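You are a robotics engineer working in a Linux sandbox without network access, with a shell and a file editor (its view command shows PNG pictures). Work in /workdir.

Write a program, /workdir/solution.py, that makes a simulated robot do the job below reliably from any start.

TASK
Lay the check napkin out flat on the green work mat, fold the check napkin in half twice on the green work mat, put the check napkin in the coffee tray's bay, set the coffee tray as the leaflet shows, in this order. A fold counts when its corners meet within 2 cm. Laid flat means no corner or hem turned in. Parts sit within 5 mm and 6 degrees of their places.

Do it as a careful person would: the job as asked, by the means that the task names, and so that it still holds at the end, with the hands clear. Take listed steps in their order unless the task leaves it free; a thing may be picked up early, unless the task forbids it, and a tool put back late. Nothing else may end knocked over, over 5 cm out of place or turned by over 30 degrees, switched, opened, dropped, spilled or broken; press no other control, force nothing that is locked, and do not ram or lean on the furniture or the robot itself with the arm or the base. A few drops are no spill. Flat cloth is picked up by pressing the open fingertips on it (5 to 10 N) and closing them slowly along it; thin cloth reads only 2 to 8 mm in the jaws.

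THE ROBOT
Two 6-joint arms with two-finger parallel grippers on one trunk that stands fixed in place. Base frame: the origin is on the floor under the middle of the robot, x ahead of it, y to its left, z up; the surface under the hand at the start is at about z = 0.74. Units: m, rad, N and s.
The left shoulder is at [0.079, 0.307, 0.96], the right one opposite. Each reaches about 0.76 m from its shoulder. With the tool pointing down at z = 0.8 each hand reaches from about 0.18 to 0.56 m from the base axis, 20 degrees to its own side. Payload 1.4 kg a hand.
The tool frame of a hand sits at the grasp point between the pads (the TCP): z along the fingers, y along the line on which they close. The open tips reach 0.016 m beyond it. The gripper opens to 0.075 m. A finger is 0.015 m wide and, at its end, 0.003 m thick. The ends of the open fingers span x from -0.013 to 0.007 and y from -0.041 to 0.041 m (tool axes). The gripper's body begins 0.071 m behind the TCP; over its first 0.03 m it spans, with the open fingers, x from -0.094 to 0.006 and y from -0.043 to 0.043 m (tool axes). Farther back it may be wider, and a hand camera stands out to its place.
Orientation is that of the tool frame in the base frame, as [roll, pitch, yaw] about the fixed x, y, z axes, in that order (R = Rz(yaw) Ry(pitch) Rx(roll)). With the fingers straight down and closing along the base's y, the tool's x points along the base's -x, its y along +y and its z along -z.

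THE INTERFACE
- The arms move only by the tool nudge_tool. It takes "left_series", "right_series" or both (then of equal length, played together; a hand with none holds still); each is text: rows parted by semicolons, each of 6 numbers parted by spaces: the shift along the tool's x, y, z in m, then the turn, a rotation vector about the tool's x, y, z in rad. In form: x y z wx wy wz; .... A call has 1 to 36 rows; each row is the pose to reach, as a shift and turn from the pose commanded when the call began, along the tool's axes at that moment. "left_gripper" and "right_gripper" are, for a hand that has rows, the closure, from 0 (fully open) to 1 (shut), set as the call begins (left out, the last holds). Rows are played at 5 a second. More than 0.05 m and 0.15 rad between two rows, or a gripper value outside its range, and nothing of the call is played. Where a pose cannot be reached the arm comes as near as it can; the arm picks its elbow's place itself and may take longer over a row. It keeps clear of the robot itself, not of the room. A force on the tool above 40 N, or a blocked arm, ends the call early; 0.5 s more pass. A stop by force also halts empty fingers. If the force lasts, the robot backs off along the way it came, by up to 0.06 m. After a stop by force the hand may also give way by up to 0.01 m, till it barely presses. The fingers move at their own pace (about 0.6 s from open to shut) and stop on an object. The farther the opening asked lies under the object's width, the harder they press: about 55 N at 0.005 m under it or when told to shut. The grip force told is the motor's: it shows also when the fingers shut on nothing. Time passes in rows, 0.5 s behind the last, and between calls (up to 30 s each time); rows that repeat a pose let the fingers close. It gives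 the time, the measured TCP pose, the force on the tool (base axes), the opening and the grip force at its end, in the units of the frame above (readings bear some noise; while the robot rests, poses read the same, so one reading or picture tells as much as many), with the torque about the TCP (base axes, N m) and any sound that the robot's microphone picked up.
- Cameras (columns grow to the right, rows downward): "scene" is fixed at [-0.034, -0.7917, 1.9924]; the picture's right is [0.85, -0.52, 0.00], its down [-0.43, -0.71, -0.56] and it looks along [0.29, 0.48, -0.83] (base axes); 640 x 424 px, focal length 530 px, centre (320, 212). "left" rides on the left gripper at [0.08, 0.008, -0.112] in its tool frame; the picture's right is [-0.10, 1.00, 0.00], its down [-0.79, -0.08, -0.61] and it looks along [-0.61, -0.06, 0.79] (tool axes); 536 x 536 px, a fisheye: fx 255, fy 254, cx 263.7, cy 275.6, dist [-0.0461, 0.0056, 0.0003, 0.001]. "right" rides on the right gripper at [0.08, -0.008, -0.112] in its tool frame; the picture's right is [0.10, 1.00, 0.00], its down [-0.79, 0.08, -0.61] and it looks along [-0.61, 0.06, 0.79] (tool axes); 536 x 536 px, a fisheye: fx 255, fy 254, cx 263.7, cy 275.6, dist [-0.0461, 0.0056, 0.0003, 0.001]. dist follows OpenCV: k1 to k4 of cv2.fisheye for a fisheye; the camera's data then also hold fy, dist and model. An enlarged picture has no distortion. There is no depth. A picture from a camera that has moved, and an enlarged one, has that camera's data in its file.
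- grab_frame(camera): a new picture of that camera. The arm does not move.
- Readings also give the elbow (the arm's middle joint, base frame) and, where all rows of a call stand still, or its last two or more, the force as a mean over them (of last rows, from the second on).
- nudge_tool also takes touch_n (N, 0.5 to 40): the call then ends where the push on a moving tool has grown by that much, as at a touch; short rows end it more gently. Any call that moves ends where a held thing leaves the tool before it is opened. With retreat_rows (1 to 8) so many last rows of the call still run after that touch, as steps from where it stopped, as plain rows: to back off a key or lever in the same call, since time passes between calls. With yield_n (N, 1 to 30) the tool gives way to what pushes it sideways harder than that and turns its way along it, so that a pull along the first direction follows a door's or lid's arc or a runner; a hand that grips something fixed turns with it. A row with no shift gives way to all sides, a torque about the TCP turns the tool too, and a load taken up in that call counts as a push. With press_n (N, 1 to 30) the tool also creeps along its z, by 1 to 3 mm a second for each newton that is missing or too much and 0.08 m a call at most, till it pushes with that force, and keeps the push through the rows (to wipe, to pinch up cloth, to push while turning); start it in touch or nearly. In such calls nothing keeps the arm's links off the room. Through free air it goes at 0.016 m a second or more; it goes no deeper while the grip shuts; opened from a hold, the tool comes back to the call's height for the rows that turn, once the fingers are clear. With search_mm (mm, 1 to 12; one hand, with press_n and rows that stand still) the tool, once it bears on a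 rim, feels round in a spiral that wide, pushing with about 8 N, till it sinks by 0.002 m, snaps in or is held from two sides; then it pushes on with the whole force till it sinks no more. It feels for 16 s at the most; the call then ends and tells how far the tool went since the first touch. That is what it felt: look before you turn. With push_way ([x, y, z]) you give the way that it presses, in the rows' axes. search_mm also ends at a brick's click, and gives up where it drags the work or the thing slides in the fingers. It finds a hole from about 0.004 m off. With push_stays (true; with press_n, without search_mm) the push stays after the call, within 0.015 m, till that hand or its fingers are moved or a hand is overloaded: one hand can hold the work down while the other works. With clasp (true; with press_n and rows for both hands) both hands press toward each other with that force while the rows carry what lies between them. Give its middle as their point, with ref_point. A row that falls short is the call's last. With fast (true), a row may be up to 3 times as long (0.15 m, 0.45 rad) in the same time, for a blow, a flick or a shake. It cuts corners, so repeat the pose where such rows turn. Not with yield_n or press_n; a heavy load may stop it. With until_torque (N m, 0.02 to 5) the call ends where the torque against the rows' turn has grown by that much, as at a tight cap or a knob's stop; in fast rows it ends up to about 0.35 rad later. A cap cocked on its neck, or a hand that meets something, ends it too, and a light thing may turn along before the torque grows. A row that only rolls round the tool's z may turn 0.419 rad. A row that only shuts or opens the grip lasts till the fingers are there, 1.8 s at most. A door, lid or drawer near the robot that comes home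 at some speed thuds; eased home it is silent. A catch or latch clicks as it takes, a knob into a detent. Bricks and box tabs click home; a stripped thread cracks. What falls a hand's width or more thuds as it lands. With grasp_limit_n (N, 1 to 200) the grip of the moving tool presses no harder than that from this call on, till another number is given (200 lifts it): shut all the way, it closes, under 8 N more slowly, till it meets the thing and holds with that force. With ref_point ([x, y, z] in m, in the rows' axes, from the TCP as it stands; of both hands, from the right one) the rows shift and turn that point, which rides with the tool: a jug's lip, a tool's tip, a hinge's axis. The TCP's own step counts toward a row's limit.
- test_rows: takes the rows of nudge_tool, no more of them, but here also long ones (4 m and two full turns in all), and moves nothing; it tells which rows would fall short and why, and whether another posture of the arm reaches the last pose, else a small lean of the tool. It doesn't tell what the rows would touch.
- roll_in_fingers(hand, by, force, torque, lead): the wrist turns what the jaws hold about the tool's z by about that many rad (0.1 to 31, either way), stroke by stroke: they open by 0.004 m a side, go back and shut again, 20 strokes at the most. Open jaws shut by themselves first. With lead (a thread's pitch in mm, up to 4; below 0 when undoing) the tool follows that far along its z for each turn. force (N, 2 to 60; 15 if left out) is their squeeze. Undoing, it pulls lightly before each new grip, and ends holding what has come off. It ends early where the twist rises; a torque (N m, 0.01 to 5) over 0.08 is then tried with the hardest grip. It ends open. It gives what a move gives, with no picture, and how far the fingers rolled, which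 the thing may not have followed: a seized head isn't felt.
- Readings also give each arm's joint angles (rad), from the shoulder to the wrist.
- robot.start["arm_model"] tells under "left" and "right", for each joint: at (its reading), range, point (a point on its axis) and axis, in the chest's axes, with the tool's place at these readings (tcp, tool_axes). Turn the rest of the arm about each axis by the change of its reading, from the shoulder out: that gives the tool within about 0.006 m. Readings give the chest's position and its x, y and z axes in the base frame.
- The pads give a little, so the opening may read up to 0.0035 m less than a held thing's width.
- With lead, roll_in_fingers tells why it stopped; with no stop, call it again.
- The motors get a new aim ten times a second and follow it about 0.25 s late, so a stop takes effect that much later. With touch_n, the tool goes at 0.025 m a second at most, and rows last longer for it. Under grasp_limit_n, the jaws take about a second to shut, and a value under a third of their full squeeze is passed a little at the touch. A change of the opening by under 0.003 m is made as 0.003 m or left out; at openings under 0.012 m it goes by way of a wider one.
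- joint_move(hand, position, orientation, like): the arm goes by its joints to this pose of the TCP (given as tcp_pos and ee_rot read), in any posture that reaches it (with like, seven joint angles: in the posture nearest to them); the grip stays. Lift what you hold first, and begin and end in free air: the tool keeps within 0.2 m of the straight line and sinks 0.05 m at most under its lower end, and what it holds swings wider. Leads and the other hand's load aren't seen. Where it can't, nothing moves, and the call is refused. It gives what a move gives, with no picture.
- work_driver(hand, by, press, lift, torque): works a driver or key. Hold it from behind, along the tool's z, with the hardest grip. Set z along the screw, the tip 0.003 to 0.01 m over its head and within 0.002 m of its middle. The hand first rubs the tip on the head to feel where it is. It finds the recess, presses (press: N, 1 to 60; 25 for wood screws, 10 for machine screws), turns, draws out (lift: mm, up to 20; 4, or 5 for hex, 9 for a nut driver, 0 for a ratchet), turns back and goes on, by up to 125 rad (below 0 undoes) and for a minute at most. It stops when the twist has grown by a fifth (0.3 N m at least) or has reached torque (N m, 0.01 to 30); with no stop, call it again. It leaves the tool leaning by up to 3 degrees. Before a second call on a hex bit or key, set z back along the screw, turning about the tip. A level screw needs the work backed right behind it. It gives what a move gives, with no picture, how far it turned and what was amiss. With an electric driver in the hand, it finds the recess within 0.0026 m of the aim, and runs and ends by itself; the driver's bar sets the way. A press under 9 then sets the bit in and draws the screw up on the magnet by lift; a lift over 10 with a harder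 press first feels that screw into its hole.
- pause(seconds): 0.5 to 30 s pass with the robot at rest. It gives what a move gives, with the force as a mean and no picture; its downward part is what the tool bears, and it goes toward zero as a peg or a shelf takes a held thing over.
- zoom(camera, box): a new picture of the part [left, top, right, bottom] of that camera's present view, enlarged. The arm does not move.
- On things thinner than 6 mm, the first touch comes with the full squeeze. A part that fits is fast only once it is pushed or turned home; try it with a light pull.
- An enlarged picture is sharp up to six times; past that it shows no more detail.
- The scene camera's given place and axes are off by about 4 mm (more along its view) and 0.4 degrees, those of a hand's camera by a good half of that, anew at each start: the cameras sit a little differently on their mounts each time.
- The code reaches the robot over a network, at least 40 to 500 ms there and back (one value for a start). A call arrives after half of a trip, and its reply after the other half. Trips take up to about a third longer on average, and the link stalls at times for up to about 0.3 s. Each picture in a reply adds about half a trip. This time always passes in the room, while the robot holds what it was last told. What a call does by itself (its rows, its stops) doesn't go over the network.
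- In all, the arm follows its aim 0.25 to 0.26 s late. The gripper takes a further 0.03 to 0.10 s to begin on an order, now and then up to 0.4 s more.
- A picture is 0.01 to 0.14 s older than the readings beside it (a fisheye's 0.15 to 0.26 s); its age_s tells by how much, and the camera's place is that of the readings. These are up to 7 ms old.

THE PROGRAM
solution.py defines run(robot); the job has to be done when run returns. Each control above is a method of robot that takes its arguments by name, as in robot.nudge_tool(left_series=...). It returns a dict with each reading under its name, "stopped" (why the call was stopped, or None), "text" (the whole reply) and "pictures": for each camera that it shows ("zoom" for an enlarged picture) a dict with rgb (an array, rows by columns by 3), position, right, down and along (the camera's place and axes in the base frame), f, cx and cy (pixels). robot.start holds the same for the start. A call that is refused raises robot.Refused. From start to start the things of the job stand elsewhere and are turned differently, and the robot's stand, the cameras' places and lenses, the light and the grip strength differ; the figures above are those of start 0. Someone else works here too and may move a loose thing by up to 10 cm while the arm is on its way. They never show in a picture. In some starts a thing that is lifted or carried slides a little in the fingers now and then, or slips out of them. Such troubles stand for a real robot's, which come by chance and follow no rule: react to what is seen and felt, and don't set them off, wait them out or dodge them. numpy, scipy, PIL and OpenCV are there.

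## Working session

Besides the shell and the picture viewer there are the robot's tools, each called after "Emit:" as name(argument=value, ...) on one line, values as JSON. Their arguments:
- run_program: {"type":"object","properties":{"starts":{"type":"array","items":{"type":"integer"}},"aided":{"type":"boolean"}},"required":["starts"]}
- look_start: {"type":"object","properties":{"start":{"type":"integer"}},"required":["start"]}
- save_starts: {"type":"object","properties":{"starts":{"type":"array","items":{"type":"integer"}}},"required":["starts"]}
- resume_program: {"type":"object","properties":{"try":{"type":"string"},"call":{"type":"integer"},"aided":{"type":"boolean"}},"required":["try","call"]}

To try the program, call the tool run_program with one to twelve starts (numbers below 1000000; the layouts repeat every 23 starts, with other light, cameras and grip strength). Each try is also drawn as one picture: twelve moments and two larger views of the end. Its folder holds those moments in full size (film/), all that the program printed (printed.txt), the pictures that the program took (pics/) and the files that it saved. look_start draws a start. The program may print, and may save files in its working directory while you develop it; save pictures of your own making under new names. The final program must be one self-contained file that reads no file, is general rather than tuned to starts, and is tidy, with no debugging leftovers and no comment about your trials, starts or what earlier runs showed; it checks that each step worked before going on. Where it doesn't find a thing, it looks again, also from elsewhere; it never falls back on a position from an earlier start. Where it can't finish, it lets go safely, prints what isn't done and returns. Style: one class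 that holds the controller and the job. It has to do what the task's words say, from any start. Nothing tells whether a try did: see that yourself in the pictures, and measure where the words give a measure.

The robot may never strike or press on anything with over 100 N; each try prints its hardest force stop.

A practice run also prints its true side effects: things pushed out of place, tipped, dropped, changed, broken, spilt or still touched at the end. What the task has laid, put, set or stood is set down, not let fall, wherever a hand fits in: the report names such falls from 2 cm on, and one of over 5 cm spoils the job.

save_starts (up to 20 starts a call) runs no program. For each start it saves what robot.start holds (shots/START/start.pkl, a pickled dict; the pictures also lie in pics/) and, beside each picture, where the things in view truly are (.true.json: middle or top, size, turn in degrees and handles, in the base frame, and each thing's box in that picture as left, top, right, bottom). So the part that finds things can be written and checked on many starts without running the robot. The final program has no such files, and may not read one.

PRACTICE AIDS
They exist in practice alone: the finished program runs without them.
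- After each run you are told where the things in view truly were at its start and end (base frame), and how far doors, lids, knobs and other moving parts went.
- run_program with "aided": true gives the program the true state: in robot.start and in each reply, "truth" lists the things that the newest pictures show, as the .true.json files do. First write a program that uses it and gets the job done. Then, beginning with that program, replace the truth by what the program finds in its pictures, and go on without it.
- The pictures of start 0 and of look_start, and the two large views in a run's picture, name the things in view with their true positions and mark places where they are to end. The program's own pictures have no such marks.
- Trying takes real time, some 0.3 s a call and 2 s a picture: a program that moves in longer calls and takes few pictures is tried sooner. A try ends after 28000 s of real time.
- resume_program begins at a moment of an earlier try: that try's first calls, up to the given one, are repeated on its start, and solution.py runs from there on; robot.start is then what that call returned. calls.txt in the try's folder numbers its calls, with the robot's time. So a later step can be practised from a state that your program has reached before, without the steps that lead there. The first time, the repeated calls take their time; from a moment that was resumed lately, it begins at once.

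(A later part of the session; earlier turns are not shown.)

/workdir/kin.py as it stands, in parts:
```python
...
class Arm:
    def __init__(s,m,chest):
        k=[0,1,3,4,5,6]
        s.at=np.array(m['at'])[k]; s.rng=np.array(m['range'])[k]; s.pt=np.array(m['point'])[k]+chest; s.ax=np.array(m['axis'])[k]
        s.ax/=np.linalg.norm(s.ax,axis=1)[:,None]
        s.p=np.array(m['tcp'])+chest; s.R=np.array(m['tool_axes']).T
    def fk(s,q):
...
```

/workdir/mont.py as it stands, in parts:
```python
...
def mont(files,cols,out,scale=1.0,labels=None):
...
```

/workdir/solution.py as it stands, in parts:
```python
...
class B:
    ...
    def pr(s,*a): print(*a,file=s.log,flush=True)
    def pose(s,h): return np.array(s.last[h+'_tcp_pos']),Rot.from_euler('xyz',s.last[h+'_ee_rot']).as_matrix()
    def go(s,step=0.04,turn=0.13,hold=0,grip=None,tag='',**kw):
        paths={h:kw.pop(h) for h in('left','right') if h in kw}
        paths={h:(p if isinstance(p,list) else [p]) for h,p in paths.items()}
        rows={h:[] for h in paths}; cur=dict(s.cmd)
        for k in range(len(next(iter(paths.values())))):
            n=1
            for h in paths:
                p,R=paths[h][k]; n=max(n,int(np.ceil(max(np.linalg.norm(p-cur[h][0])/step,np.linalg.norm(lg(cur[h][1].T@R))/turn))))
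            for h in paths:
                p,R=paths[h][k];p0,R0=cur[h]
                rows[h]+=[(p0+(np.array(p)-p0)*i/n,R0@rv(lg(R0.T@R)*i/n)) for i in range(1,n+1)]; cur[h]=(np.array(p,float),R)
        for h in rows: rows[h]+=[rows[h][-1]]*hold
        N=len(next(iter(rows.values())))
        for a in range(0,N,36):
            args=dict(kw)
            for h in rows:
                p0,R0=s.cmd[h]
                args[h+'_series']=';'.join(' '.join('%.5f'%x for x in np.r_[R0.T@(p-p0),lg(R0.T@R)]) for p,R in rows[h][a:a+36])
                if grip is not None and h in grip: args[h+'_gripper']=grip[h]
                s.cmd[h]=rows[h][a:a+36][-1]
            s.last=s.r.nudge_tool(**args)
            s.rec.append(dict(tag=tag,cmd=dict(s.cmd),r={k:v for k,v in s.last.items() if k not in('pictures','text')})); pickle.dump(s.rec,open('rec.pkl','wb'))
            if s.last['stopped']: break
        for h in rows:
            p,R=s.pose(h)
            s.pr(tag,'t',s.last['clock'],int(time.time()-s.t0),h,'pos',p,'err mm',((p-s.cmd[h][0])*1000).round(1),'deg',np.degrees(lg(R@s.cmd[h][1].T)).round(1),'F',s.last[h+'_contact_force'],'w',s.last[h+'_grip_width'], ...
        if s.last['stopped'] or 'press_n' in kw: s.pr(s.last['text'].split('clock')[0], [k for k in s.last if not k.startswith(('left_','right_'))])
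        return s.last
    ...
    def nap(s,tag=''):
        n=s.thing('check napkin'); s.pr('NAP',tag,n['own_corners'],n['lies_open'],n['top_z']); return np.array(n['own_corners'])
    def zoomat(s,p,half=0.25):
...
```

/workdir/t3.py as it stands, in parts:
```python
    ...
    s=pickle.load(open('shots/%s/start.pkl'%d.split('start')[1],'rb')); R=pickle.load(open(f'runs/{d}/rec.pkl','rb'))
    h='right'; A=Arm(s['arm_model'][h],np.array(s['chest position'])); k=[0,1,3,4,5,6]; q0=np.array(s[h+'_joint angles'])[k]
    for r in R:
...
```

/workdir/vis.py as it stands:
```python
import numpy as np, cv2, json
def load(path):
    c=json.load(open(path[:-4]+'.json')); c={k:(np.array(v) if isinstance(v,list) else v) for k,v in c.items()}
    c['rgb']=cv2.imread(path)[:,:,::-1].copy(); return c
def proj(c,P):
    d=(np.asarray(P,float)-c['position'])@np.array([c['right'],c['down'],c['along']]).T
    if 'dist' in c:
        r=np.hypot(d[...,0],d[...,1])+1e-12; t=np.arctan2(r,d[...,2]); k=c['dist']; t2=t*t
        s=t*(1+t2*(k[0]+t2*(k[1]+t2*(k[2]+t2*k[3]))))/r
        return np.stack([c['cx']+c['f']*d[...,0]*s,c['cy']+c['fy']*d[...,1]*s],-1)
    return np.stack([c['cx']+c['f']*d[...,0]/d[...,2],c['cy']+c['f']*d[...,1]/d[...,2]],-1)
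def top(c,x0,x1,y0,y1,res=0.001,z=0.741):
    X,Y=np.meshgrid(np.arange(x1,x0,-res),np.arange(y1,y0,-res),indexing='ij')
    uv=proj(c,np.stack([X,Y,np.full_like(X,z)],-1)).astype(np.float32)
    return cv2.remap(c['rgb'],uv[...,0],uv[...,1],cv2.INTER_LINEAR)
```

```bash
cd /workdir
cat > core1.py <<'E'
import numpy as np, cv2, json, time, pickle
from scipy.spatial.transform import Rotation as Rot
np.set_printoptions(precision=4,suppress=True,linewidth=150)
A=np.array
HANDS=('left','right'); J6=[0,1,3,4,5,6]; TABLE=0.74
def rv(v): return Rot.from_rotvec(v).as_matrix()
def lg(R): return Rot.from_matrix(R).as_rotvec()
def unit(v): return v/np.linalg.norm(v,axis=-1,keepdims=True)
def down(yaw=0,pitch=0): return rv([0,0,np.radians(yaw)])@rv([0,-np.radians(pitch),0])@np.diag([-1.,1,-1])
def fk(ch,q):
    q=np.atleast_2d(q); R=np.tile(np.eye(3),(len(q),1,1)); t=np.zeros((len(q),3)); P=[];X=[]
    for a,p,d in zip(ch['axis'],ch['point'],(q-ch['at']).T):
        P.append(R@p+t);X.append(R@a); Q=rv(d[:,None]*a); t=t+np.einsum('nij,nj->ni',R,p-Q@p); R=R@Q
    return R@ch['tcp']+t,R@ch['axes'],np.stack(P,1),np.stack(X,1)
def ik(ch,p,R):
    p=np.atleast_2d(p); R=np.reshape(R,(-1,3,3)); d=p[:,:2]-ch['point'][0,:2]; b=np.arctan2(d[:,1],d[:,0])
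    q=np.tile([0,.5,1.5,.8,1.57,0],(len(p),1)); q[:,0]=b*ch['axis'][0,2]
    h=np.arctan2(-R[:,0,1],R[:,1,1]); q[:,5]=np.clip((h-b+np.pi)%(2*np.pi)-np.pi,-2,2)*np.sign(ch['axis'][5]@ch['axes'][:,2])*-1
    for i in range(14):
        x,Q,P,X=fk(ch,q); e=np.c_[p-x,0.2*lg(R@Q.transpose(0,2,1))]
        J=np.concatenate([np.cross(X,x[:,None]-P),0.2*X],2)
        s=np.linalg.solve(J@J.transpose(0,2,1)+1e-5*np.eye(6),J@e[...,None])[...,0]
        q=np.clip(q+s*np.minimum(1,0.5/(np.abs(s).max(1,keepdims=True)+1e-9)),ch['low'],ch['high'])
    return q,np.linalg.norm(e,axis=1)<3e-4
class B:
    def __init__(s,robot):
        s.r=robot; s.last=robot.start; s.truth=robot.start.get('truth'); s.log=open('log.txt','w'); s.rec=[]; s.shots=[]; s.t0=time.time()
        s.ch={}
        for h in HANDS:
            m=robot.start['arm_model'][h]; c=A(robot.start['chest position']); r=A(m['range'])[J6]
            s.ch[h]=dict(at=A(m['at'])[J6],point=A(m['point'])[J6]+c,axis=unit(A(m['axis'])[J6]),tcp=A(m['tcp'])+c,axes=Rot.from_matrix(A(m['tool_axes']).T).as_matrix(),low=r[:,0]+[.1,.1,.5,.1,.1,.06],high=r[:,1]-[.1,.1,.1,.07,.1,.06])
        s.cmd={h:s.pose(h) for h in HANDS}; s.goal=dict(s.cmd)
    def pr(s,*a): print(*a,file=s.log,flush=True)
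    def pose(s,h): return np.array(s.last[h+'_tcp_pos']),Rot.from_euler('xyz',s.last[h+'_ee_rot']).as_matrix()
    def leaned(s,h,P,R):
        d=unit(P[:,:2]-s.ch[h]['point'][0,:2]); ax=np.c_[d[:,1],-d[:,0],0*d[:,0]]
        R=R.copy(); todo=~ik(s.ch[h],P,R)[1]
        if todo.any():
            an=np.radians(np.arange(3,76,3)); n=todo.sum()
            C=rv((ax[todo][:,None]*an[:,None]).reshape(-1,3)).reshape(n,-1,3,3)@R[todo][:,None]
            ok=ik(s.ch[h],np.repeat(P[todo],len(an),0),C)[1].reshape(n,-1)
            if not ok.any(1).all(): s.pr('UNREACHABLE',h,P[todo][~ok.any(1)])
            R[todo]=C[np.arange(n),ok.argmax(1)]
        return R
    def go(s,step=0.045,turn=0.13,hold=0,grip=None,tag='',raw=False,**kw):
        paths={h:kw.pop(h) for h in HANDS if h in kw}
        paths={h:(p if isinstance(p,list) else [p]) for h,p in paths.items()}
        def fill(paths,start,step,turn):
            rows={h:[] for h in paths}; cur=dict(start)
            for k in range(len(next(iter(paths.values())))):
                n=max(1,*[int(np.ceil(max(np.linalg.norm(paths[h][k][0]-cur[h][0])/step,np.linalg.norm(lg(cur[h][1].T@paths[h][k][1]))/turn))) for h in paths])
                for h in paths:
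                    p,R=paths[h][k];p0,R0=cur[h]
                    rows[h]+=[(p0+(A(p)-p0)*i/n,R0@rv(lg(R0.T@R)*i/n)) for i in range(1,n+1)]; cur[h]=(A(p,float),R)
            return rows
        if not raw:
            rows=fill(paths,s.goal,step,turn)
            for h in rows:
                s.goal[h]=rows[h][-1]; P=A([r[0] for r in rows[h]]); paths[h]=list(zip(P,s.leaned(h,P,A([r[1] for r in rows[h]]))))
        rows=fill(paths,s.cmd,*((0.149,0.44) if kw.get('fast') else (0.0495,0.148)))
        for h in rows: rows[h]+=[rows[h][-1]]*hold
        N=len(next(iter(rows.values())))
        for a in range(0,N,36):
            args=dict(kw)
            for h in rows:
                p0,R0=s.cmd[h]
                args[h+'_series']=';'.join(' '.join('%.6f'%x for x in np.r_[R0.T@(p-p0),lg(R0.T@R)]) for p,R in rows[h][a:a+36])
                if grip is not None and h in grip: args[h+'_gripper']=grip[h]
                s.cmd[h]=rows[h][a:a+36][-1]
            s.last=s.r.nudge_tool(**args)
            s.rec.append(dict(tag=tag,cmd=dict(s.cmd),r={k:v for k,v in s.last.items() if k not in('pictures','text')})); pickle.dump(s.rec,open('rec.pkl','wb'))
            bad=[(k,v) for k,v in s.last.items() if 'out of reach' in k or 'short' in k]
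            if s.last['stopped'] or bad:
                s.pr('STOP',s.last['stopped'],bad)
                for h in rows: s.cmd[h]=s.goal[h]=s.pose(h)
                break
        for h in rows:
            p,R=s.pose(h)
            s.pr(tag,'t',s.last['clock'],int(time.time()-s.t0),h[0],p.round(3),'err',((p-s.cmd[h][0])*1000).round(0),'F',s.last[h+'_contact_force'],'w',s.last[h+'_grip_width'],s.last[h+'_grip_force'])
        return s.last
    def keep(s,r,cam):
        s.truth=r.get('truth') or s.truth
        s.shots.append(dict(cam=cam,truth=s.truth,r={k:v for k,v in s.last.items() if k not in('pictures','text','truth')})); pickle.dump(s.shots,open('shots.pkl','wb'))
    def shot(s,cam='scene'):
        r=s.r.grab_frame(camera=cam); s.keep(r,cam); return r['pictures'][cam]
    def zoom(s,cam,box):
        r=s.r.zoom(camera=cam,box=box); s.keep(r,cam+'zoom'); return r['pictures']['zoom']
    def thing(s,n):
        t=s.truth['things'] if isinstance(s.truth,dict) else s.truth
        return [x for x in t if x['name']==n][0]
    def nap(s,tag=''):
        n=s.thing('check napkin'); s.pr('NAP',tag,n['own_corners'],n['lies_open'],n['top_z']); return np.array(n['own_corners'])
    def stance(s,h,p,yaw,spread=30):
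        c=[(abs(dy)*1.0+pt*.7+abs(fl)*0.1,yaw+dy+fl,pt) for fl in(0,180,-180) for dy in range(-spread,spread+1,10) for pt in range(0,50,5)]
        d=A(p[:2])-s.ch[h]['point'][0,:2]; b=np.degrees(np.arctan2(d[1],d[0])); c=sorted((k+0.15*abs(y-b),y,pt) for k,y,pt in c if abs(y-b)<105)
        R=A([down(y,pt) for _,y,pt in c]); ok=ik(s.ch[h],np.tile(np.r_[p[:2],0.735],(len(c),1)),R)[1]&ik(s.ch[h],np.tile(np.r_[p[:2],0.82],(len(c),1)),R)[1]
        i=ok.argmax(); s.pr('stance',h,A(p).round(3),yaw,c[i][1:],ok.any()); return c[i][1:]
    def tip(s,p,z,yaw,pitch=0):
        R=down(yaw,pitch); return np.r_[p[:2],z]-0.016*R[:,2],R
    def pinch(s,tg,op=0.5,depth=0.02,look=True):
        st={h:s.stance(h,p,y) for h,(p,y) in tg.items()}
        s.go(**{h:[(np.r_[s.goal[h][0][:2],max(s.goal[h][0][2],0.86)],s.goal[h][1]),s.tip(p,0.845,*st[h]),s.tip(p,0.785,*st[h])] for h,(p,y) in tg.items()},grip={h:op for h in tg},tag='above')
        if look:
            for h in tg: s.shot(h)
        s.go(**{h:s.tip(p-(s.pose(h)[0]-s.cmd[h][0])[:2],0.74-depth,*st[h]) for h,(p,y) in tg.items()},step=0.02,tag='down')
        s.go(**{h:s.goal[h] for h in tg},grip={h:1 for h in tg},hold=2,grasp_limit_n=30,tag='close')
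        return {h:st[h][0] for h in st}
    def lookpose(s,h,c):
        sh=s.ch[h]['point'][0,:2]; d=A(c[:2])-sh; r=np.linalg.norm(d); yaw=np.degrees(np.arctan2(d[1],d[0]))
        return np.r_[sh+d/r*np.clip(r-0.10,0.2,0.4),1.04],down(yaw,20)
    def park(s,h):
        return A([0.25,0.40 if h=='left' else -0.40,0.98]),down(0,10)
def ang(v): return float(np.degrees(np.arctan2(v[1],v[0])))
def hd(a): return A([np.cos(np.radians(a)),np.sin(np.radians(a))])
E
cat > e.py <<'E'
def calib(b):
    rng=np.random.default_rng(int(b.last['left_tcp_pos'][0]*1e4))
    t=b.thing('coffee tray'); cork=A(t['centre'][:2])+0.11*hd(t['yaw']+90); crock=A(b.thing('crockery tray')['centre'][:2])
    for h in HANDS:
        o='right' if h=='left' else 'left'; b.go(**{o:[(np.r_[b.goal[o][0][:2],0.98],b.goal[o][1]),b.park(o)]},tag='park')
        if h=='right': b.shot()
        n=0
        while n<10:
            c=crock if (h=='left' and n<6) else cork-0.05*hd(t['yaw']+90)
            sh=b.ch[h]['point'][0,:2]; yaw=ang(c-sh)+rng.uniform(-60,60); p=np.r_[c+rng.uniform(-.06,.06,2)-rng.uniform(-0.05,.15)*hd(yaw),rng.uniform(0.87,1.0)]; R=down(yaw,rng.uniform(0,35))
            if not ik(b.ch[h],p,R)[1][0] or np.linalg.norm(p[:2]-sh)<0.22 or p[0]>0.6: continue
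            b.go(**{h:(p,R)},hold=1,tag='cal'); b.shot(h); n+=1
    h='right'; p0=A([0.45,-0.2,0.85]); R=down(10,10); b.go(right=(p0,R),tag='fr'); q0=ik(b.ch[h],p0,R)[0][0]
    for k in range(40):
        amp=A([.012,.025,.025,.025,.015,.02]); q=q0+amp*(np.sin(k*2*np.pi/16) if k<24 else rng.uniform(-1.3,1.3,6))
        p,Q=fk(b.ch[h],q)[:2]; b.go(right=(p[0],Q[0]),raw=True,tag='fr')
def run(robot):
    b=B(robot)
    n=b.thing('check napkin'); C=A(n['own_corners']); m=A(n['centre']); t=A(b.thing('coffee tray')['centre']); key=round(t[1],3)
    if key in(-0.053,-0.117,-0.097,-0.147): return calib(b)
    mat=C[1][:2]+[0.031,0.004]; yc=min(mat[1],0.08)-0.03; xn=mat[0]-0.22
    d0=unit((m-C[0])[:2])
    if key in(-0.313,-0.318,-0.266):
        off={-0.313:0.05,-0.318:0.04,-0.266:0.055}[key]
        Y=b.pinch({'left':(C[0][:2]+0.015*d0,ang(d0)),'right':(C[2][:2]+off*hd(-44)+0.01*hd(46),46)})
        two=lambda x,z,w:dict(left=b.tip([x,yc+w],z,-40),right=b.tip([x,yc-w],z,40))
        b.go(left=[(b.goal['left'][0]+[0,0,0.12],b.goal['left'][1]),two(mat[0]+.02,1.02,0.15)['left']],right=[(b.goal['right'][0]+[0,0,0.12],b.goal['right'][1]),two(mat[0]+.02,1.02,0.15)['right']],tag='up')
        for w in(0.17,0.185,0.2,0.21,0.22): b.go(**two(mat[0]+.02,1.02,w),tag='spread %.3f'%w)
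        b.shot(); b.nap('hang')
        b.go(**two(mat[0]+.02,0.99,0.185),tag='slack')
        b.go(**two(xn,0.755,0.185),step=0.03,tag='lay')
        b.go(right=b.goal['right'],grip={'right':0.3},hold=1,tag='open')
        b.go(right=[(b.goal['right'][0]+[0,0,0.1],b.goal['right'][1]),b.lookpose('right',[xn+0.12,yc])],tag='look'); b.shot('right'); b.zoom('right',[110,30,430,260]); C=b.nap('laid')
        D=unit((C[2]-C[0])[:2]); k=max((1,3),key=lambda i:abs(D[0]*(C[i]-C[0])[1]-D[1]*(C[i]-C[0])[0]))
        d=unit(((C[0]+C[2])/2-C[k])[:2]); b.pinch({'right':(C[k][:2]+0.015*d,ang(d))})
        two=lambda x,z,w:dict(left=b.tip([x,yc+w],z,-45),right=b.tip([x,yc-w],z,45))
        T=two(xn+0.33,1.09,0.13)
        b.go(left=[(b.goal['left'][0]+[0.02,-0.03,0.12],b.goal['left'][1]),T['left']],right=[(b.goal['right'][0]+[0,0,0.14],b.goal['right'][1]),T['right']],tag='up'); b.shot(); b.nap('hang2')
        b.go(**two(xn+0.33,1.09,0.148),tag='spread'); b.shot(); b.nap('hang2')
        T=[two(xn+0.33,1.055,0.148),two(xn+0.26,1.0,0.148),two(xn+0.04,0.78,0.148),two(xn,0.752,0.148)]
        b.go(**{h:[t[h] for t in T] for h in HANDS},step=0.035,tag='lay')
        b.go(**b.goal,grip={'right':0.5,'left':0.5},hold=1,tag='open')
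        b.go(right=[(b.goal['right'][0]+[0,0,0.12],b.goal['right'][1]),b.lookpose('right',[xn+0.15,yc])],left=[(b.goal['left'][0]+[0,0,0.12],b.goal['left'][1]),b.park('left')],tag='look'); b.shot('right'); b.zoom('right',[110,30,430,260]); b.shot(); C=b.nap('flat')
    else:
        b.go(right=b.park('right'))
        b.pinch({'left':(C[0][:2]+0.015*d0,ang(d0))})
        for yaw in {-0.217:(-45,-90),-0.253:(0,45)}[key]:
            e=A([xn+0.03,yc+0.17]); st=e+0.42*hd(-50)
            b.go(left=[(b.goal['left'][0]+[0,0,0.12],b.goal['left'][1]),b.tip(e+0.3*hd(-50),1.2,yaw)],hold=2,tag='up'); b.shot(); b.nap('hang')
            b.go(left=[b.tip(e+0.32*hd(-50),1.12,yaw),b.tip(e,0.77,yaw)],step=0.04,tag='lay')
            b.go(right=b.lookpose('right',[xn+0.15,yc]),tag='look'); b.shot('right'); b.nap('laid'); b.go(right=b.park('right'))
    print(time.time()-b.t0)
E
cat core1.py e.py > solution.py; cat > t4.py <<'E'
exec(open('core1.py').read())
class R: start=pickle.load(open('shots/0/start.pkl','rb'))
b=B(R)
for h in HANDS:
    t=time.time();print(ik(b.ch[h],*b.pose(h)),b.ch[h]['at'],time.time()-t)
    P=A([[.4,0,.8]]*5);print(ik(b.ch[h],P,A([down(y,10) for y in(-90,-45,0,45,90)])))
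    t=time.time();P=A([[.6,0,z] for z in np.linspace(.8,1.2,10)]);print(np.degrees(np.arccos(-b.leaned(h,P,A([down(0)]*10))[:,2,2])),time.time()-t)
E
python3 t4.py
```

```text
(array([[-0.3762,  0.1076,  1.7894,  1.248 ,  1.5815, -0.3769]]), array([ True])) [-0.377   0.1082  1.7883  1.2486  1.5807 -0.3763] 0.0061075687408447266
(array([[ 0.7468,  0.8502,  1.3225,  0.8498,  1.4431, -0.8164],
       [ 0.7253,  0.854 ,  1.3181,  0.7954,  1.5604, -0.0592],
       [ 0.7028,  0.8511,  1.3214,  0.8354,  1.6834,  0.6952],
       [ 0.6917,  0.8455,  1.329 ,  0.9506,  1.7447,  1.4755],
       [ 0.6958,  0.8384,  1.3427,  1.0731,  1.7046,  1.9995]]), array([ True,  True,  True,  True, False]))
[33. 36. 36. 42. 45. 51. 54. 60. 69. 75.] 0.02108478546142578
(array([[0.2844, 0.2349, 1.6226, 1.2788, 1.5634, 0.2828]]), array([ True])) [0.2848 0.2342 1.6228 1.2781 1.564  0.2836] 0.0032930374145507812
(array([[ 0.6953,  0.8384,  1.3429,  1.0728,  1.7046,  1.9995],
       [ 0.6913,  0.8453,  1.3295,  0.9503,  1.7446,  1.4752],
       [ 0.7024,  0.8508,  1.3222,  0.8349,  1.6833,  0.6949],
       [ 0.7249,  0.8535,  1.3192,  0.7947,  1.5603, -0.0596],
       [ 0.7463,  0.8496,  1.3237,  0.8491,  1.443 , -0.8169]]), array([False,  True,  True,  True,  True]))
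[33. 36. 36. 42. 45. 51. 54. 60. 69. 75.] 0.01818394660949707
```

Emit:
run_program(starts=[7,5,21,19,18,10,11,14], aided=true)

```text
start 7: the program ran to its end; ended at 92 s after 84 calls; force stops 0; side effects: none; picture: runs/007_start7/film.png
truly, at the start (base frame, m): check napkin middle [0.429, 0.136, 0.767], its own corners [[0.462, 0.262, 0.742], [0.439, 0.146, 0.74], [0.318, 0.054, 0.76], [0.474, 0.121, 0.755]], 20% lying open; coffee tray's bay top [0.46, -0.057, 0.746], turned -88.0 degrees; coffee tray middle [0.555, -0.053, 0.75], turned -88.0 degrees; blue coffee beaker middle [0.312, 0.468, 0.771], turned -92.0 degrees; blue coffee beaker middle [0.394, 0.38, 0.771], turned -92.0 degrees; cream pourer middle [0.479, 0.377, 0.778], turned -92.0 degrees; small tumbler middle [0.482, 0.462, 0.782], turned -92.0 degrees; small tumbler middle [0.564, 0.375, 0.782], turned -92.0 degrees; yellow sugar pot middle [0.397, 0.465, 0.77], turned -92.0 degrees; sugar pot lid middle [0.309, 0.383, 0.759], turned -92.0 degrees; crockery tray middle [0.438, 0.421, 0.746], turned -92.0 degrees
truly, at the end (base frame, m): check napkin middle [0.429, 0.136, 0.767], its own corners [[0.462, 0.262, 0.742], [0.439, 0.146, 0.74], [0.318, 0.054, 0.76], [0.474, 0.121, 0.755]], 20% lying open; green work mat top [0.47, 0.15, 0.74], turned 0.0 degrees; coffee tray's bay top [0.46, -0.057, 0.746], turned -88.0 degrees; coffee tray middle [0.555, -0.053, 0.75], turned -88.0 degrees; blue coffee beaker middle [0.312, 0.468, 0.771], turned -92.0 degrees; blue coffee beaker middle [0.394, 0.38, 0.771], turned -92.0 degrees; cream pourer middle [0.479, 0.377, 0.778], turned -92.0 degrees; small tumbler middle [0.482, 0.462, 0.782], turned -92.0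 degrees; small tumbler middle [0.564, 0.375, 0.782], turned -92.0 degrees; yellow sugar pot middle [0.397, 0.465, 0.77], turned -92.0 degrees; sugar pot lid middle [0.309, 0.383, 0.759], turned -92.0 degrees; crockery tray middle [0.438, 0.421, 0.746], turned -92.0 degrees

start 5: the program ran to its end; ended at 92 s after 84 calls; force stops 0; side effects: none; picture: runs/007_start5/film.png
truly, at the start (base frame, m): check napkin middle [0.431, 0.135, 0.763], its own corners [[0.47, 0.263, 0.743], [0.439, 0.146, 0.74], [0.322, 0.04, 0.741], [0.477, 0.126, 0.751]], 20% lying open; coffee tray's bay top [0.422, -0.134, 0.746], turned -80.0 degrees; coffee tray middle [0.515, -0.117, 0.75], turned -80.0 degrees; blue coffee beaker middle [0.289, 0.535, 0.771], turned -94.0 degrees; blue coffee beaker middle [0.368, 0.444, 0.771], turned -94.0 degrees; cream pourer middle [0.453, 0.438, 0.778], turned -94.0 degrees; small tumbler middle [0.459, 0.523, 0.782], turned -94.0 degrees; small tumbler middle [0.538, 0.432, 0.782], turned -94.0 degrees; yellow sugar pot middle [0.374, 0.529, 0.77], turned -94.0 degrees; sugar pot lid middle [0.283, 0.45, 0.759], turned -94.0 degrees; crockery tray middle [0.413, 0.483, 0.746], turned -94.0 degrees
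truly, at the end (base frame, m): check napkin middle [0.431, 0.135, 0.763], its own corners [[0.47, 0.263, 0.743], [0.439, 0.146, 0.74], [0.322, 0.04, 0.741], [0.477, 0.126, 0.751]], 20% lying open; green work mat top [0.47, 0.15, 0.74], turned 0.0 degrees; coffee tray's bay top [0.422, -0.134, 0.746], turned -80.0 degrees; coffee tray middle [0.515, -0.117, 0.75], turned -80.0 degrees; blue coffee beaker middle [0.289, 0.535, 0.771], turned -94.0 degrees; blue coffee beaker middle [0.368, 0.444, 0.771], turned -94.0 degrees; cream pourer middle [0.453, 0.438, 0.778], turned -94.0 degrees; small tumbler middle [0.459, 0.523, 0.782], turned -94.0 degrees; small tumbler middle [0.538, 0.432, 0.782], turned -94.0 degrees; yellow sugar pot middle [0.374, 0.529, 0.77], turned -94.0 degrees; sugar pot lid middle [0.283, 0.45, 0.759], turned -94.0 degrees; crockery tray middle [0.413, 0.483, 0.746], turned -94.0 degrees

start 21: the program ran to its end; ended at 111 s after 84 calls; force stops 0; side effects: none; picture: runs/007_start21/film.png
truly, at the start (base frame, m): check napkin middle [0.48, 0.084, 0.764], its own corners [[0.519, 0.213, 0.743], [0.489, 0.096, 0.74], [0.37, -0.002, 0.747], [0.528, 0.073, 0.758]], 21% lying open; coffee tray's bay top [0.413, -0.095, 0.746], turned -91.0 degrees; coffee tray middle [0.508, -0.097, 0.75], turned -91.0 degrees; blue coffee beaker middle [0.346, 0.502, 0.771], turned -87.0 degrees; blue coffee beaker middle [0.435, 0.422, 0.771], turned -87.0 degrees; cream pourer middle [0.52, 0.426, 0.778], turned -87.0 degrees; small tumbler middle [0.516, 0.511, 0.782], turned -87.0 degrees; small tumbler middle [0.605, 0.431, 0.782], turned -87.0 degrees; yellow sugar pot middle [0.431, 0.507, 0.77], turned -87.0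 degrees; sugar pot lid middle [0.351, 0.417, 0.759], turned -87.0 degrees; crockery tray middle [0.476, 0.466, 0.746], turned -87.0 degrees
truly, at the end (base frame, m): check napkin middle [0.48, 0.084, 0.764], its own corners [[0.519, 0.213, 0.743], [0.489, 0.096, 0.74], [0.37, -0.002, 0.747], [0.528, 0.073, 0.758]], 21% lying open; coffee tray's bay top [0.413, -0.095, 0.746], turned -91.0 degrees; coffee tray middle [0.508, -0.097, 0.75], turned -91.0 degrees; blue coffee beaker middle [0.346, 0.502, 0.771], turned -87.0 degrees; blue coffee beaker middle [0.435, 0.422, 0.771], turned -87.0 degrees; cream pourer middle [0.52, 0.426, 0.778], turned -87.0 degrees; small tumbler middle [0.516, 0.511, 0.782], turned -87.0 degrees; small tumbler middle [0.605, 0.431, 0.782], turned -87.0 degrees; yellow sugar pot middle [0.431, 0.507, 0.77], turned -87.0 degrees; sugar pot lid middle [0.351, 0.417, 0.759], turned -87.0 degrees; crockery tray middle [0.476, 0.466, 0.746], turned -87.0 degrees

start 19: the program ran to its end; ended at 55 s after 32 calls; force stops 0; side effects: none; picture: runs/007_start19/film.png
truly, at the start (base frame, m): check napkin middle [0.481, 0.035, 0.763], its own corners [[0.52, 0.163, 0.743], [0.489, 0.046, 0.74], [0.372, -0.06, 0.741], [0.527, 0.026, 0.751]], 20% lying open; coffee tray's bay top [0.449, -0.318, 0.746], turned -87.0 degrees; coffee tray middle [0.544, -0.313, 0.75], turned -87.0 degrees; blue coffee beaker middle [0.341, 0.409, 0.771], turned -86.0 degrees; blue coffee beaker middle [0.431, 0.329, 0.771], turned -86.0 degrees; cream pourer middle [0.516, 0.335, 0.778], turned -86.0 degrees; small tumbler middle [0.511, 0.42, 0.782], turned -86.0 degrees; small tumbler middle [0.601, 0.34, 0.782],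 turned -86.0 degrees; yellow sugar pot middle [0.426, 0.414, 0.77], turned -86.0 degrees; sugar pot lid middle [0.347, 0.324, 0.759], turned -86.0 degrees; crockery tray middle [0.471, 0.375, 0.746], turned -86.0 degrees
truly, at the end (base frame, m): check napkin middle [0.392, 0.022, 0.743], its own corners [[0.295, 0.165, 0.758], [0.316, -0.121, 0.741], [0.577, -0.111, 0.745], [0.482, 0.184, 0.741]], 76% lying open; green work mat top [0.52, 0.05, 0.74], turned 0.0 degrees; coffee tray's bay top [0.449, -0.318, 0.746], turned -87.0 degrees; coffee tray middle [0.544, -0.313, 0.75], turned -87.0 degrees; blue coffee beaker middle [0.341, 0.409, 0.771], turned -86.0 degrees; blue coffee beaker middle [0.431, 0.329, 0.771], turned -86.0 degrees; cream pourer middle [0.516, 0.335, 0.778], turned -86.0 degrees; small tumbler middle [0.511, 0.42, 0.782], turned -86.0 degrees; small tumbler middle [0.601, 0.34, 0.782], turned -86.0 degrees; yellow sugar pot middle [0.426, 0.414, 0.77], turned -86.0 degrees; sugar pot lid middle [0.347, 0.324, 0.759], turned -86.0 degrees; crockery tray middle [0.471, 0.375, 0.746], turned -86.0 degrees
249.68905520439148

start 18: the program ran to its end; ended at 46 s after 32 calls; force stops 0; side effects: none; picture: runs/007_start18/film.png
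truly, at the start (base frame, m): check napkin middle [0.531, -0.015, 0.763], its own corners [[0.57, 0.113, 0.743], [0.539, -0.004, 0.74], [0.422, -0.11, 0.741], [0.577, -0.024, 0.751]], 20% lying open; coffee tray's bay top [0.478, -0.317, 0.746], turned -90.0 degrees; coffee tray middle [0.573, -0.318, 0.75], turned -90.0 degrees; blue coffee beaker middle [0.378, 0.388, 0.771], turned -88.0 degrees; blue coffee beaker middle [0.466, 0.306, 0.771], turned -88.0 degrees; cream pourer middle [0.55, 0.309, 0.778], turned -88.0 degrees; small tumbler middle [0.547, 0.394, 0.782], turned -88.0 degrees; small tumbler middle [0.635, 0.312, 0.782], turned -88.0 degrees; yellow sugar pot middle [0.463, 0.391, 0.77], turned -88.0 degrees; sugar pot lid middle [0.381, 0.303, 0.759], turned -88.0 degrees; crockery tray middle [0.506, 0.35, 0.746], turned -88.0 degrees
truly, at the end (base frame, m): check napkin middle [0.464, -0.17, 0.755], its own corners [[0.598, -0.14, 0.753], [0.438, -0.152, 0.752], [0.514, -0.218, 0.754], [0.566, -0.118, 0.742]], 27% lying open; green work mat top [0.57, 0.0, 0.74], turned 0.0 degrees; coffee tray's bay top [0.481, -0.328, 0.746], turned -89.0 degrees; coffee tray middle [0.576, -0.326, 0.75], turned -89.0 degrees; blue coffee beaker middle [0.378, 0.388, 0.771], turned -88.0 degrees; blue coffee beaker middle [0.466, 0.306, 0.771], turned -88.0 degrees; cream pourer middle [0.55, 0.309, 0.778], turned -88.0 degrees; small tumbler middle [0.547, 0.394, 0.782], turned -88.0 degrees; small tumbler middle [0.635, 0.312, 0.782], turned -88.0 degrees; yellow sugar pot middle [0.463, 0.391, 0.77], turned -88.0 degrees; sugar pot lid middle [0.381, 0.303, 0.759], turned -88.0 degrees; crockery tray middle [0.506, 0.35, 0.746], turned -88.0 degrees
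239.18525099754333

start 10: the program ran to its end; ended at 48 s after 32 calls; force stops 0; side effects: none; picture: runs/007_start10/film.png
truly, at the start (base frame, m): check napkin middle [0.531, 0.085, 0.763], its own corners [[0.57, 0.213, 0.743], [0.539, 0.096, 0.74], [0.422, -0.01, 0.741], [0.577, 0.076, 0.751]], 20% lying open; green work mat top [0.57, 0.1, 0.74], turned 0.0 degrees; coffee tray's bay top [0.458, -0.276, 0.746], turned -84.0 degrees; coffee tray middle [0.552, -0.266, 0.75], turned -84.0 degrees; blue coffee beaker middle [0.413, 0.469, 0.771], turned -95.0 degrees; blue coffee beaker middle [0.49, 0.377, 0.771], turned -95.0 degrees; cream pourer middle [0.575, 0.37, 0.778], turned -95.0 degrees; small tumbler middle [0.582, 0.455, 0.782], turned -95.0 degrees; small tumbler middle [0.659, 0.363, 0.782], turned -95.0 degrees; yellow sugar pot middle [0.497, 0.462, 0.77], turned -95.0 degrees; sugar pot lid middle [0.405, 0.385, 0.759], turned -95.0 degrees; crockery tray middle [0.536, 0.416, 0.746], turned -95.0 degrees
truly, at the end (base frame, m): check napkin middle [0.521, 0.201, 0.752], its own corners [[0.301, 0.2, 0.744], [0.618, 0.226, 0.754], [0.675, 0.148, 0.741], [0.578, 0.23, 0.776]], 32% lying open; green work mat top [0.57, 0.1, 0.74], turned 0.0 degrees; coffee tray's bay top [0.462, -0.282, 0.746], turned -83.0 degrees; coffee tray middle [0.556, -0.27, 0.75], turned -83.0 degrees; blue coffee beaker middle [0.413, 0.469, 0.771], turned -95.0 degrees; blue coffee beaker middle [0.49, 0.377, 0.771], turned -95.0 degrees; cream pourer middle [0.575, 0.37, 0.778], turned -95.0 degrees; small tumbler middle [0.582, 0.455, 0.782], turned -95.0 degrees; small tumbler middle [0.659, 0.363, 0.782], turned -95.0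 degrees; yellow sugar pot middle [0.497, 0.462, 0.77], turned -95.0 degrees; sugar pot lid middle [0.405, 0.385, 0.759], turned -95.0 degrees; crockery tray middle [0.536, 0.416, 0.746], turned -95.0 degrees
219.34611535072327

start 11: the program ran to its end; ended at 46 s after 17 calls; force stops 0; side effects: ct napkin is still touched; picture: runs/007_start11/film.png
truly, at the start (base frame, m): check napkin middle [0.481, 0.135, 0.763], its own corners [[0.52, 0.263, 0.743], [0.489, 0.146, 0.74], [0.372, 0.04, 0.741], [0.527, 0.126, 0.751]], 20% lying open; coffee tray's bay top [0.445, -0.223, 0.746], turned -86.0 degrees; coffee tray middle [0.539, -0.217, 0.75], turned -86.0 degrees; blue coffee beaker middle [0.324, 0.537, 0.771], turned -85.0 degrees; blue coffee beaker middle [0.417, 0.46, 0.771], turned -85.0 degrees; cream pourer middle [0.501, 0.468, 0.778], turned -85.0 degrees; small tumbler middle [0.494, 0.552, 0.782], turned -85.0 degrees; small tumbler middle [0.586, 0.475, 0.782], turned -85.0 degrees; yellow sugar pot middle [0.409, 0.544, 0.77], turned -85.0 degrees; sugar pot lid middle [0.332, 0.452, 0.759], turned -85.0 degrees; crockery tray middle [0.455, 0.506, 0.746], turned -85.0 degrees
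truly, at the end (base frame, m): check napkin middle [0.45, 0.069, 0.755], its own corners [[0.327, 0.228, 0.778], [0.538, 0.019, 0.747], [0.501, -0.031, 0.745], [0.426, 0.002, 0.759]], 27% lying open; green work mat top [0.52, 0.15, 0.74], turned 0.0 degrees; coffee tray's bay top [0.445, -0.223, 0.746], turned -86.0 degrees; coffee tray middle [0.539, -0.217, 0.75], turned -86.0 degrees; blue coffee beaker middle [0.324, 0.537, 0.771], turned -85.0 degrees; blue coffee beaker middle [0.417, 0.46, 0.771], turned -85.0 degrees; cream pourer middle [0.501, 0.468, 0.778], turned -85.0 degrees; small tumbler middle [0.494, 0.552, 0.782], turned -85.0 degrees; small tumbler middle [0.586, 0.475, 0.782], turned -85.0 degrees; yellow sugar pot middle [0.409, 0.544, 0.77], turned -85.0 degrees; sugar pot lid middle [0.332, 0.452, 0.759], turned -85.0 degrees; crockery tray middle [0.455, 0.506, 0.746], turned -85.0 degrees
215.74226021766663

start 14: the program ran to its end; ended at 41 s after 17 calls; force stops 0; side effects: none; picture: runs/007_start14/film.png
truly, at the start (base frame, m): check napkin middle [0.531, 0.035, 0.763], its own corners [[0.57, 0.163, 0.743], [0.539, 0.046, 0.74], [0.422, -0.06, 0.741], [0.577, 0.026, 0.751]], 20% lying open; coffee tray's bay top [0.512, -0.258, 0.746], turned -87.0 degrees; coffee tray middle [0.607, -0.253, 0.75], turned -87.0 degrees; blue coffee beaker middle [0.39, 0.456, 0.771], turned -92.0 degrees; blue coffee beaker middle [0.471, 0.367, 0.771], turned -92.0 degrees; cream pourer middle [0.556, 0.364, 0.778], turned -92.0 degrees; small tumbler middle [0.559, 0.449, 0.782], turned -92.0 degrees; small tumbler middle [0.641, 0.36, 0.782], turned -92.0 degrees; yellow sugar pot middle [0.475, 0.452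, 0.77], turned -92.0 degrees; sugar pot lid middle [0.386, 0.371, 0.759], turned -92.0 degrees; crockery tray middle [0.515, 0.408, 0.746], turned -92.0 degrees
truly, at the end (base frame, m): check napkin middle [0.53, 0.036, 0.761], its own corners [[0.586, 0.156, 0.742], [0.539, 0.046, 0.74], [0.422, -0.06, 0.741], [0.576, 0.026, 0.752]], 21% lying open; green work mat top [0.57, 0.05, 0.74], turned 0.0 degrees; coffee tray's bay top [0.512, -0.258, 0.746], turned -87.0 degrees; coffee tray middle [0.607, -0.253, 0.75], turned -87.0 degrees; blue coffee beaker middle [0.39, 0.456, 0.771], turned -92.0 degrees; blue coffee beaker middle [0.471, 0.367, 0.771], turned -92.0 degrees; cream pourer middle [0.556, 0.364, 0.778], turned -92.0 degrees; small tumbler middle [0.559, 0.449, 0.782], turned -92.0 degrees; small tumbler middle [0.641, 0.36, 0.782], turned -92.0 degrees; yellow sugar pot middle [0.475, 0.452, 0.77], turned -92.0 degrees; sugar pot lid middle [0.386, 0.371, 0.759], turned -92.0 degrees; crockery tray middle [0.515, 0.408, 0.746], turned -92.0 degrees
93.3074254989624
```

```bash
cd /workdir; for d in runs/007_start{19,18,10,11,14}; do echo $d; grep -E "NAP|close|STOP|UNRE|spread 0.(170|2)" $d/log.txt | cut -c1-170; done; grep -E "STOP|UNRE" runs/007_start{7,5,21}/log.txt | cut -c1-250
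```

```text
runs/007_start19
close t 10.6 50 l [0.518 0.148 0.756] err [ 6. -1. 20.] F [0.1, -0.6, 7.9] w 0.0018 30.7
close t 10.6 50 r [ 0.418 -0.087  0.757] err [ 6.  2. 21.] F [0.1, 1.4, 8.5] w 0.0028 31.1
spread 0.170 t 15.3 82 l [0.54  0.187 1.03 ] err [-0. -3. -6.] F [4.2, -1.8, 1.4] w 0.0016 30.1
spread 0.170 t 15.3 82 r [ 0.539 -0.147  1.031] err [-1.  3. -5.] F [3.4, 1.8, 2.7] w 0.0022 29.5
spread 0.200 t 17.4 93 l [0.539 0.214 1.042] err [-1. -6.  6.] F [-3.1, 0.3, -1.5] w 0.0018 29.9
spread 0.200 t 17.4 93 r [ 0.54  -0.173  1.03 ] err [ 0.  7. -6.] F [3.9, 2.0, 1.9] w 0.0024 29.8
spread 0.210 t 18.4 98 l [0.54  0.219 1.037] err [ -0. -11.   1.] F [1.2, -2.5, 0.8] w 0.0018 29.6
spread 0.210 t 18.4 98 r [ 0.54  -0.178  1.03 ] err [ 0. 12. -6.] F [1.2, 2.4, 0.3] w 0.0024 29.0
spread 0.220 t 19.7 103 l [0.54  0.222 1.03 ] err [ -0. -18.  -6.] F [-1.3, -3.5, -1.6] w 0.0018 30.0
spread 0.220 t 19.7 103 r [ 0.54  -0.182  1.029] err [ 0. 18. -7.] F [0.5, 2.2, -0.5] w 0.0024 29.6
NAP hang [[0.534, 0.223, 1.019], [0.562, 0.016, 0.798], [0.554, -0.195, 0.943], [0.578, -0.036, 0.92]] 0.11 1.052
NAP laid [[0.295, 0.213, 0.761], [0.549, 0.044, 0.741], [0.326, -0.183, 0.741], [0.442, -0.029, 0.75]] 0.57 0.769
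close t 37.9 179 r [0.536 0.046 0.755] err [11. 10. 21.] F [-0.2, 0.8, 3.1] w 0.0018 30.4
NAP hang2 [[0.627, 0.147, 1.095], [0.648, -0.089, 1.09], [0.669, -0.11, 0.789], [0.569, 0.13, 0.855]] 0.1 1.122
NAP hang2 [[0.629, 0.159, 1.081], [0.651, -0.101, 1.086], [0.668, -0.113, 0.785], [0.586, 0.156, 0.842]] 0.08 1.109
NAP flat [[0.295, 0.165, 0.758], [0.316, -0.121, 0.741], [0.577, -0.111, 0.745], [0.482, 0.184, 0.741]] 0.76 0.774
runs/007_start18
close t 8.2 43 l [0.57  0.102 0.755] err [ 9. -2. 21.] F [0.2, 0.2, 5.1] w 0.0 43.3
close t 8.2 43 r [ 0.461 -0.131  0.756] err [ 7. -0. 20.] F [1.6, 0.9, 8.1] w 0.0103 29.4
spread 0.170 t 12.1 75 l [0.589 0.134 1.028] err [-1. -6. -8.] F [1.9, -0.9, 0.7] w 0.0 42.8
spread 0.170 t 12.1 75 r [ 0.587 -0.197  1.029] err [-3.  3. -7.] F [3.7, 1.1, 1.6] w 0.0101 28.2
spread 0.200 t 13.6 80 l [0.589 0.166 1.042] err [-1. -4.  6.] F [-3.3, 0.6, 0.0] w 0.0 43.5
spread 0.200 t 13.6 80 r [ 0.588 -0.228  1.028] err [-2.  2. -8.] F [4.0, 1.7, 1.3] w 0.0101 28.4
spread 0.210 t 14.6 85 l [0.59  0.178 1.035] err [-0. -2. -1.] F [-1.6, -0.2, -1.7] w 0.0 43.5
spread 0.210 t 14.6 85 r [ 0.587 -0.238  1.039] err [-3.  2.  3.] F [-2.3, -0.2, -1.2] w 0.0101 28.6
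spread 0.220 t 15.6 90 l [0.59  0.187 1.028] err [ 0. -3. -8.] F [3.7, -0.8, 2.8] w 0.0 43.1
spread 0.220 t 15.6 90 r [ 0.589 -0.248  1.036] err [-1.  2.  0.] F [4.5, 0.6, 1.9] w 0.0101 28.5
NAP hang [[0.598, -0.097, 0.742], [0.629, -0.185, 0.751], [0.583, -0.24, 0.939], [0.616, -0.253, 0.875]] 0.12 1.039
NAP laid [[0.573, -0.091, 0.742], [0.613, -0.176, 0.741], [0.446, -0.249, 0.747], [0.545, -0.211, 0.771]] 0.25 0.795
close t 30.6 159 r [ 0.609 -0.17   0.763] err [18.  9. 28.] F [-3.0, 0.2, 3.9] w 0.002 29.0
NAP hang2 [[0.718, -0.121, 0.846], [0.695, -0.123, 1.031], [0.694, -0.179, 0.867], [0.662, -0.131, 0.753]] 0.12 1.112
NAP hang2 [[0.71, -0.128, 0.823], [0.693, -0.128, 1.008], [0.687, -0.184, 0.845], [0.646, -0.125, 0.741]] 0.13 1.089
NAP flat [[0.598, -0.14, 0.753], [0.438, -0.152, 0.752], [0.514, -0.218, 0.754], [0.566, -0.118, 0.742]] 0.27 0.784
runs/007_start10
close t 9.1 35 l [0.568 0.198 0.753] err [ 9. -2. 17.] F [-1.3, -0.1, 5.0] w 0.002 31.0
close t 9.1 35 r [ 0.466 -0.038  0.759] err [ 2.  7. 23.] F [-2.3, -1.0, 8.1] w 0.0026 31.9
spread 0.170 t 13.9 64 l [0.588 0.217 1.026] err [ -3.  -3. -10.] F [-3.3, 1.1, -1.6] w 0.002 30.4
spread 0.170 t 13.9 64 r [ 0.586 -0.117  1.042] err [-4.  3.  6.] F [-4.1, -1.4, -2.7] w 0.0025 31.4
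spread 0.200 t 15.8 73 l [0.588 0.244 1.03 ] err [-2. -6. -6.] F [3.8, -1.7, 1.4] w 0.002 30.1
spread 0.200 t 15.8 73 r [ 0.59  -0.143  1.028] err [-1.  7. -8.] F [2.6, 2.0, 0.6] w 0.0025 31.5
spread 0.210 t 16.6 77 l [0.589 0.25  1.029] err [ -1. -10.  -7.] F [-0.9, -1.2, -1.8] w 0.002 30.8
spread 0.210 t 16.6 77 r [ 0.59  -0.149  1.028] err [ 0. 11. -8.] F [3.7, 3.1, 2.0] w 0.0025 31.4
spread 0.220 t 17.5 81 l [0.588 0.255 1.028] err [ -2. -15.  -8.] F [2.2, -2.1, 0.5] w 0.002 30.5
spread 0.220 t 17.5 81 r [ 0.589 -0.154  1.043] err [-1. 15.  7.] F [-4.4, 0.7, -1.3] w 0.0024 31.6
NAP hang [[0.575, 0.257, 1.033], [0.6, 0.036, 0.811], [0.612, -0.161, 0.989], [0.62, 0.008, 0.948]] 0.11 1.058
NAP laid [[0.341, 0.24, 0.769], [0.581, 0.04, 0.743], [0.375, -0.167, 0.764], [0.494, -0.003, 0.741]] 0.47 0.772
close t 33.1 155 r [0.569 0.045 0.763] err [12. 10. 30.] F [-1.6, -2.1, 4.6] w 0.0 38.4
NAP hang2 [[0.655, 0.176, 1.121], [0.686, 0.175, 0.851], [0.677, 0.115, 0.741], [0.757, 0.137, 0.911]] 0.1 1.15
NAP hang2 [[0.66, 0.194, 1.112], [0.692, 0.199, 0.84], [0.665, 0.125, 0.741], [0.757, 0.162, 0.9]] 0.09 1.141
NAP flat [[0.301, 0.2, 0.744], [0.618, 0.226, 0.754], [0.675, 0.148, 0.741], [0.578, 0.23, 0.776]] 0.32 0.784
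runs/007_start11
close t 12.3 48 l [0.518 0.25  0.758] err [ 6.  2. 22.] F [-1.5, -0.8, 8.3] w 0.0017 29.8
NAP hang [[0.531, -0.01, 1.186], [0.57, -0.014, 0.905], [0.538, -0.003, 0.773], [0.571, -0.086, 0.928]] 0.09 1.208
NAP laid [[0.324, 0.224, 0.777], [0.513, -0.006, 0.765], [0.538, -0.01, 0.744], [0.47, -0.006, 0.769]] 0.28 0.779
NAP hang [[0.534, -0.009, 1.185], [0.562, -0.027, 0.886], [0.498, -0.012, 0.764], [0.515, -0.072, 0.906]] 0.09 1.194
NAP laid [[0.327, 0.227, 0.778], [0.538, 0.019, 0.746], [0.501, -0.031, 0.745], [0.426, 0.002, 0.759]] 0.27 0.793
runs/007_start14
close t 10.4 36 l [0.572 0.152 0.758] err [ 5.  1. 23.] F [-2.9, 1.6, 5.4] w 0.0 38.4
UNREACHABLE left [[ 0.5728 -0.0398  1.216 ]]
STOP None [('left hand out of reach, approached as far as the arm can', 'row 18 (row 18: the arm is stretched; short by 0.003 m and 0.105 rad)')]
NAP hang [[0.586, 0.156, 0.742], [0.539, 0.046, 0.74], [0.422, -0.06, 0.741], [0.576, 0.026, 0.752]] 0.21 0.809
NAP laid [[0.586, 0.156, 0.742], [0.539, 0.046, 0.74], [0.422, -0.06, 0.741], [0.576, 0.026, 0.752]] 0.21 0.809
NAP hang [[0.586, 0.156, 0.742], [0.539, 0.046, 0.74], [0.422, -0.06, 0.741], [0.576, 0.026, 0.752]] 0.21 0.809
NAP laid [[0.586, 0.156, 0.742], [0.539, 0.046, 0.74], [0.422, -0.06, 0.741], [0.576, 0.026, 0.752]] 0.21 0.809
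```

```bash
cd /workdir; grep -h stance runs/007_start{18,10,14}/log.txt; python3 -c "
from vis import *; from mont import *
import glob
g=lambda s,k:sorted(glob.glob(f'runs/007_start{s}/pics/*{k}.png'))
z=g(19,'zoom'); r=g(19,'right')
mont([r[2],z[0],r[-1],z[1],g(18,'left')[1],g(14,'left')[1],g(10,'right')[3],g(11,'right')[-1]],4,'v/a.png',0.85)
print(load(z[1])['rgb'].shape, open(z[1][:-4]+'.json').read())"
```

```text
stance left [0.566 0.099] -106.94532337737911 (-86.94532337737911, 25) True
stance right [ 0.458 -0.131] 46 (46, 0) True
stance right [ 0.598 -0.175] 176.68221883166518 (-3.317781168334818, 20) True
stance left [0.566 0.199] -106.94532337737911 (-106.94532337737911, 0) True
stance right [ 0.469 -0.041] 46 (46, 5) True
stance right [0.566 0.04 ] -179.10081271552397 (0.899187284476028, 40) True
stance left [0.566 0.149] -106.94532337737911 (-96.94532337737911, 25) True
(536, 536, 3) {"position": [0.2863, -0.1254, 1.1192], "right": [-0.7059, 0.7077, -0.03], "down": [0.3582, 0.3932, 0.8468], "along": [0.6111, 0.5869, -0.531], "f": 125.0, "cx": 267.8, "cy": 267.8, "age_s": 0.181}
```

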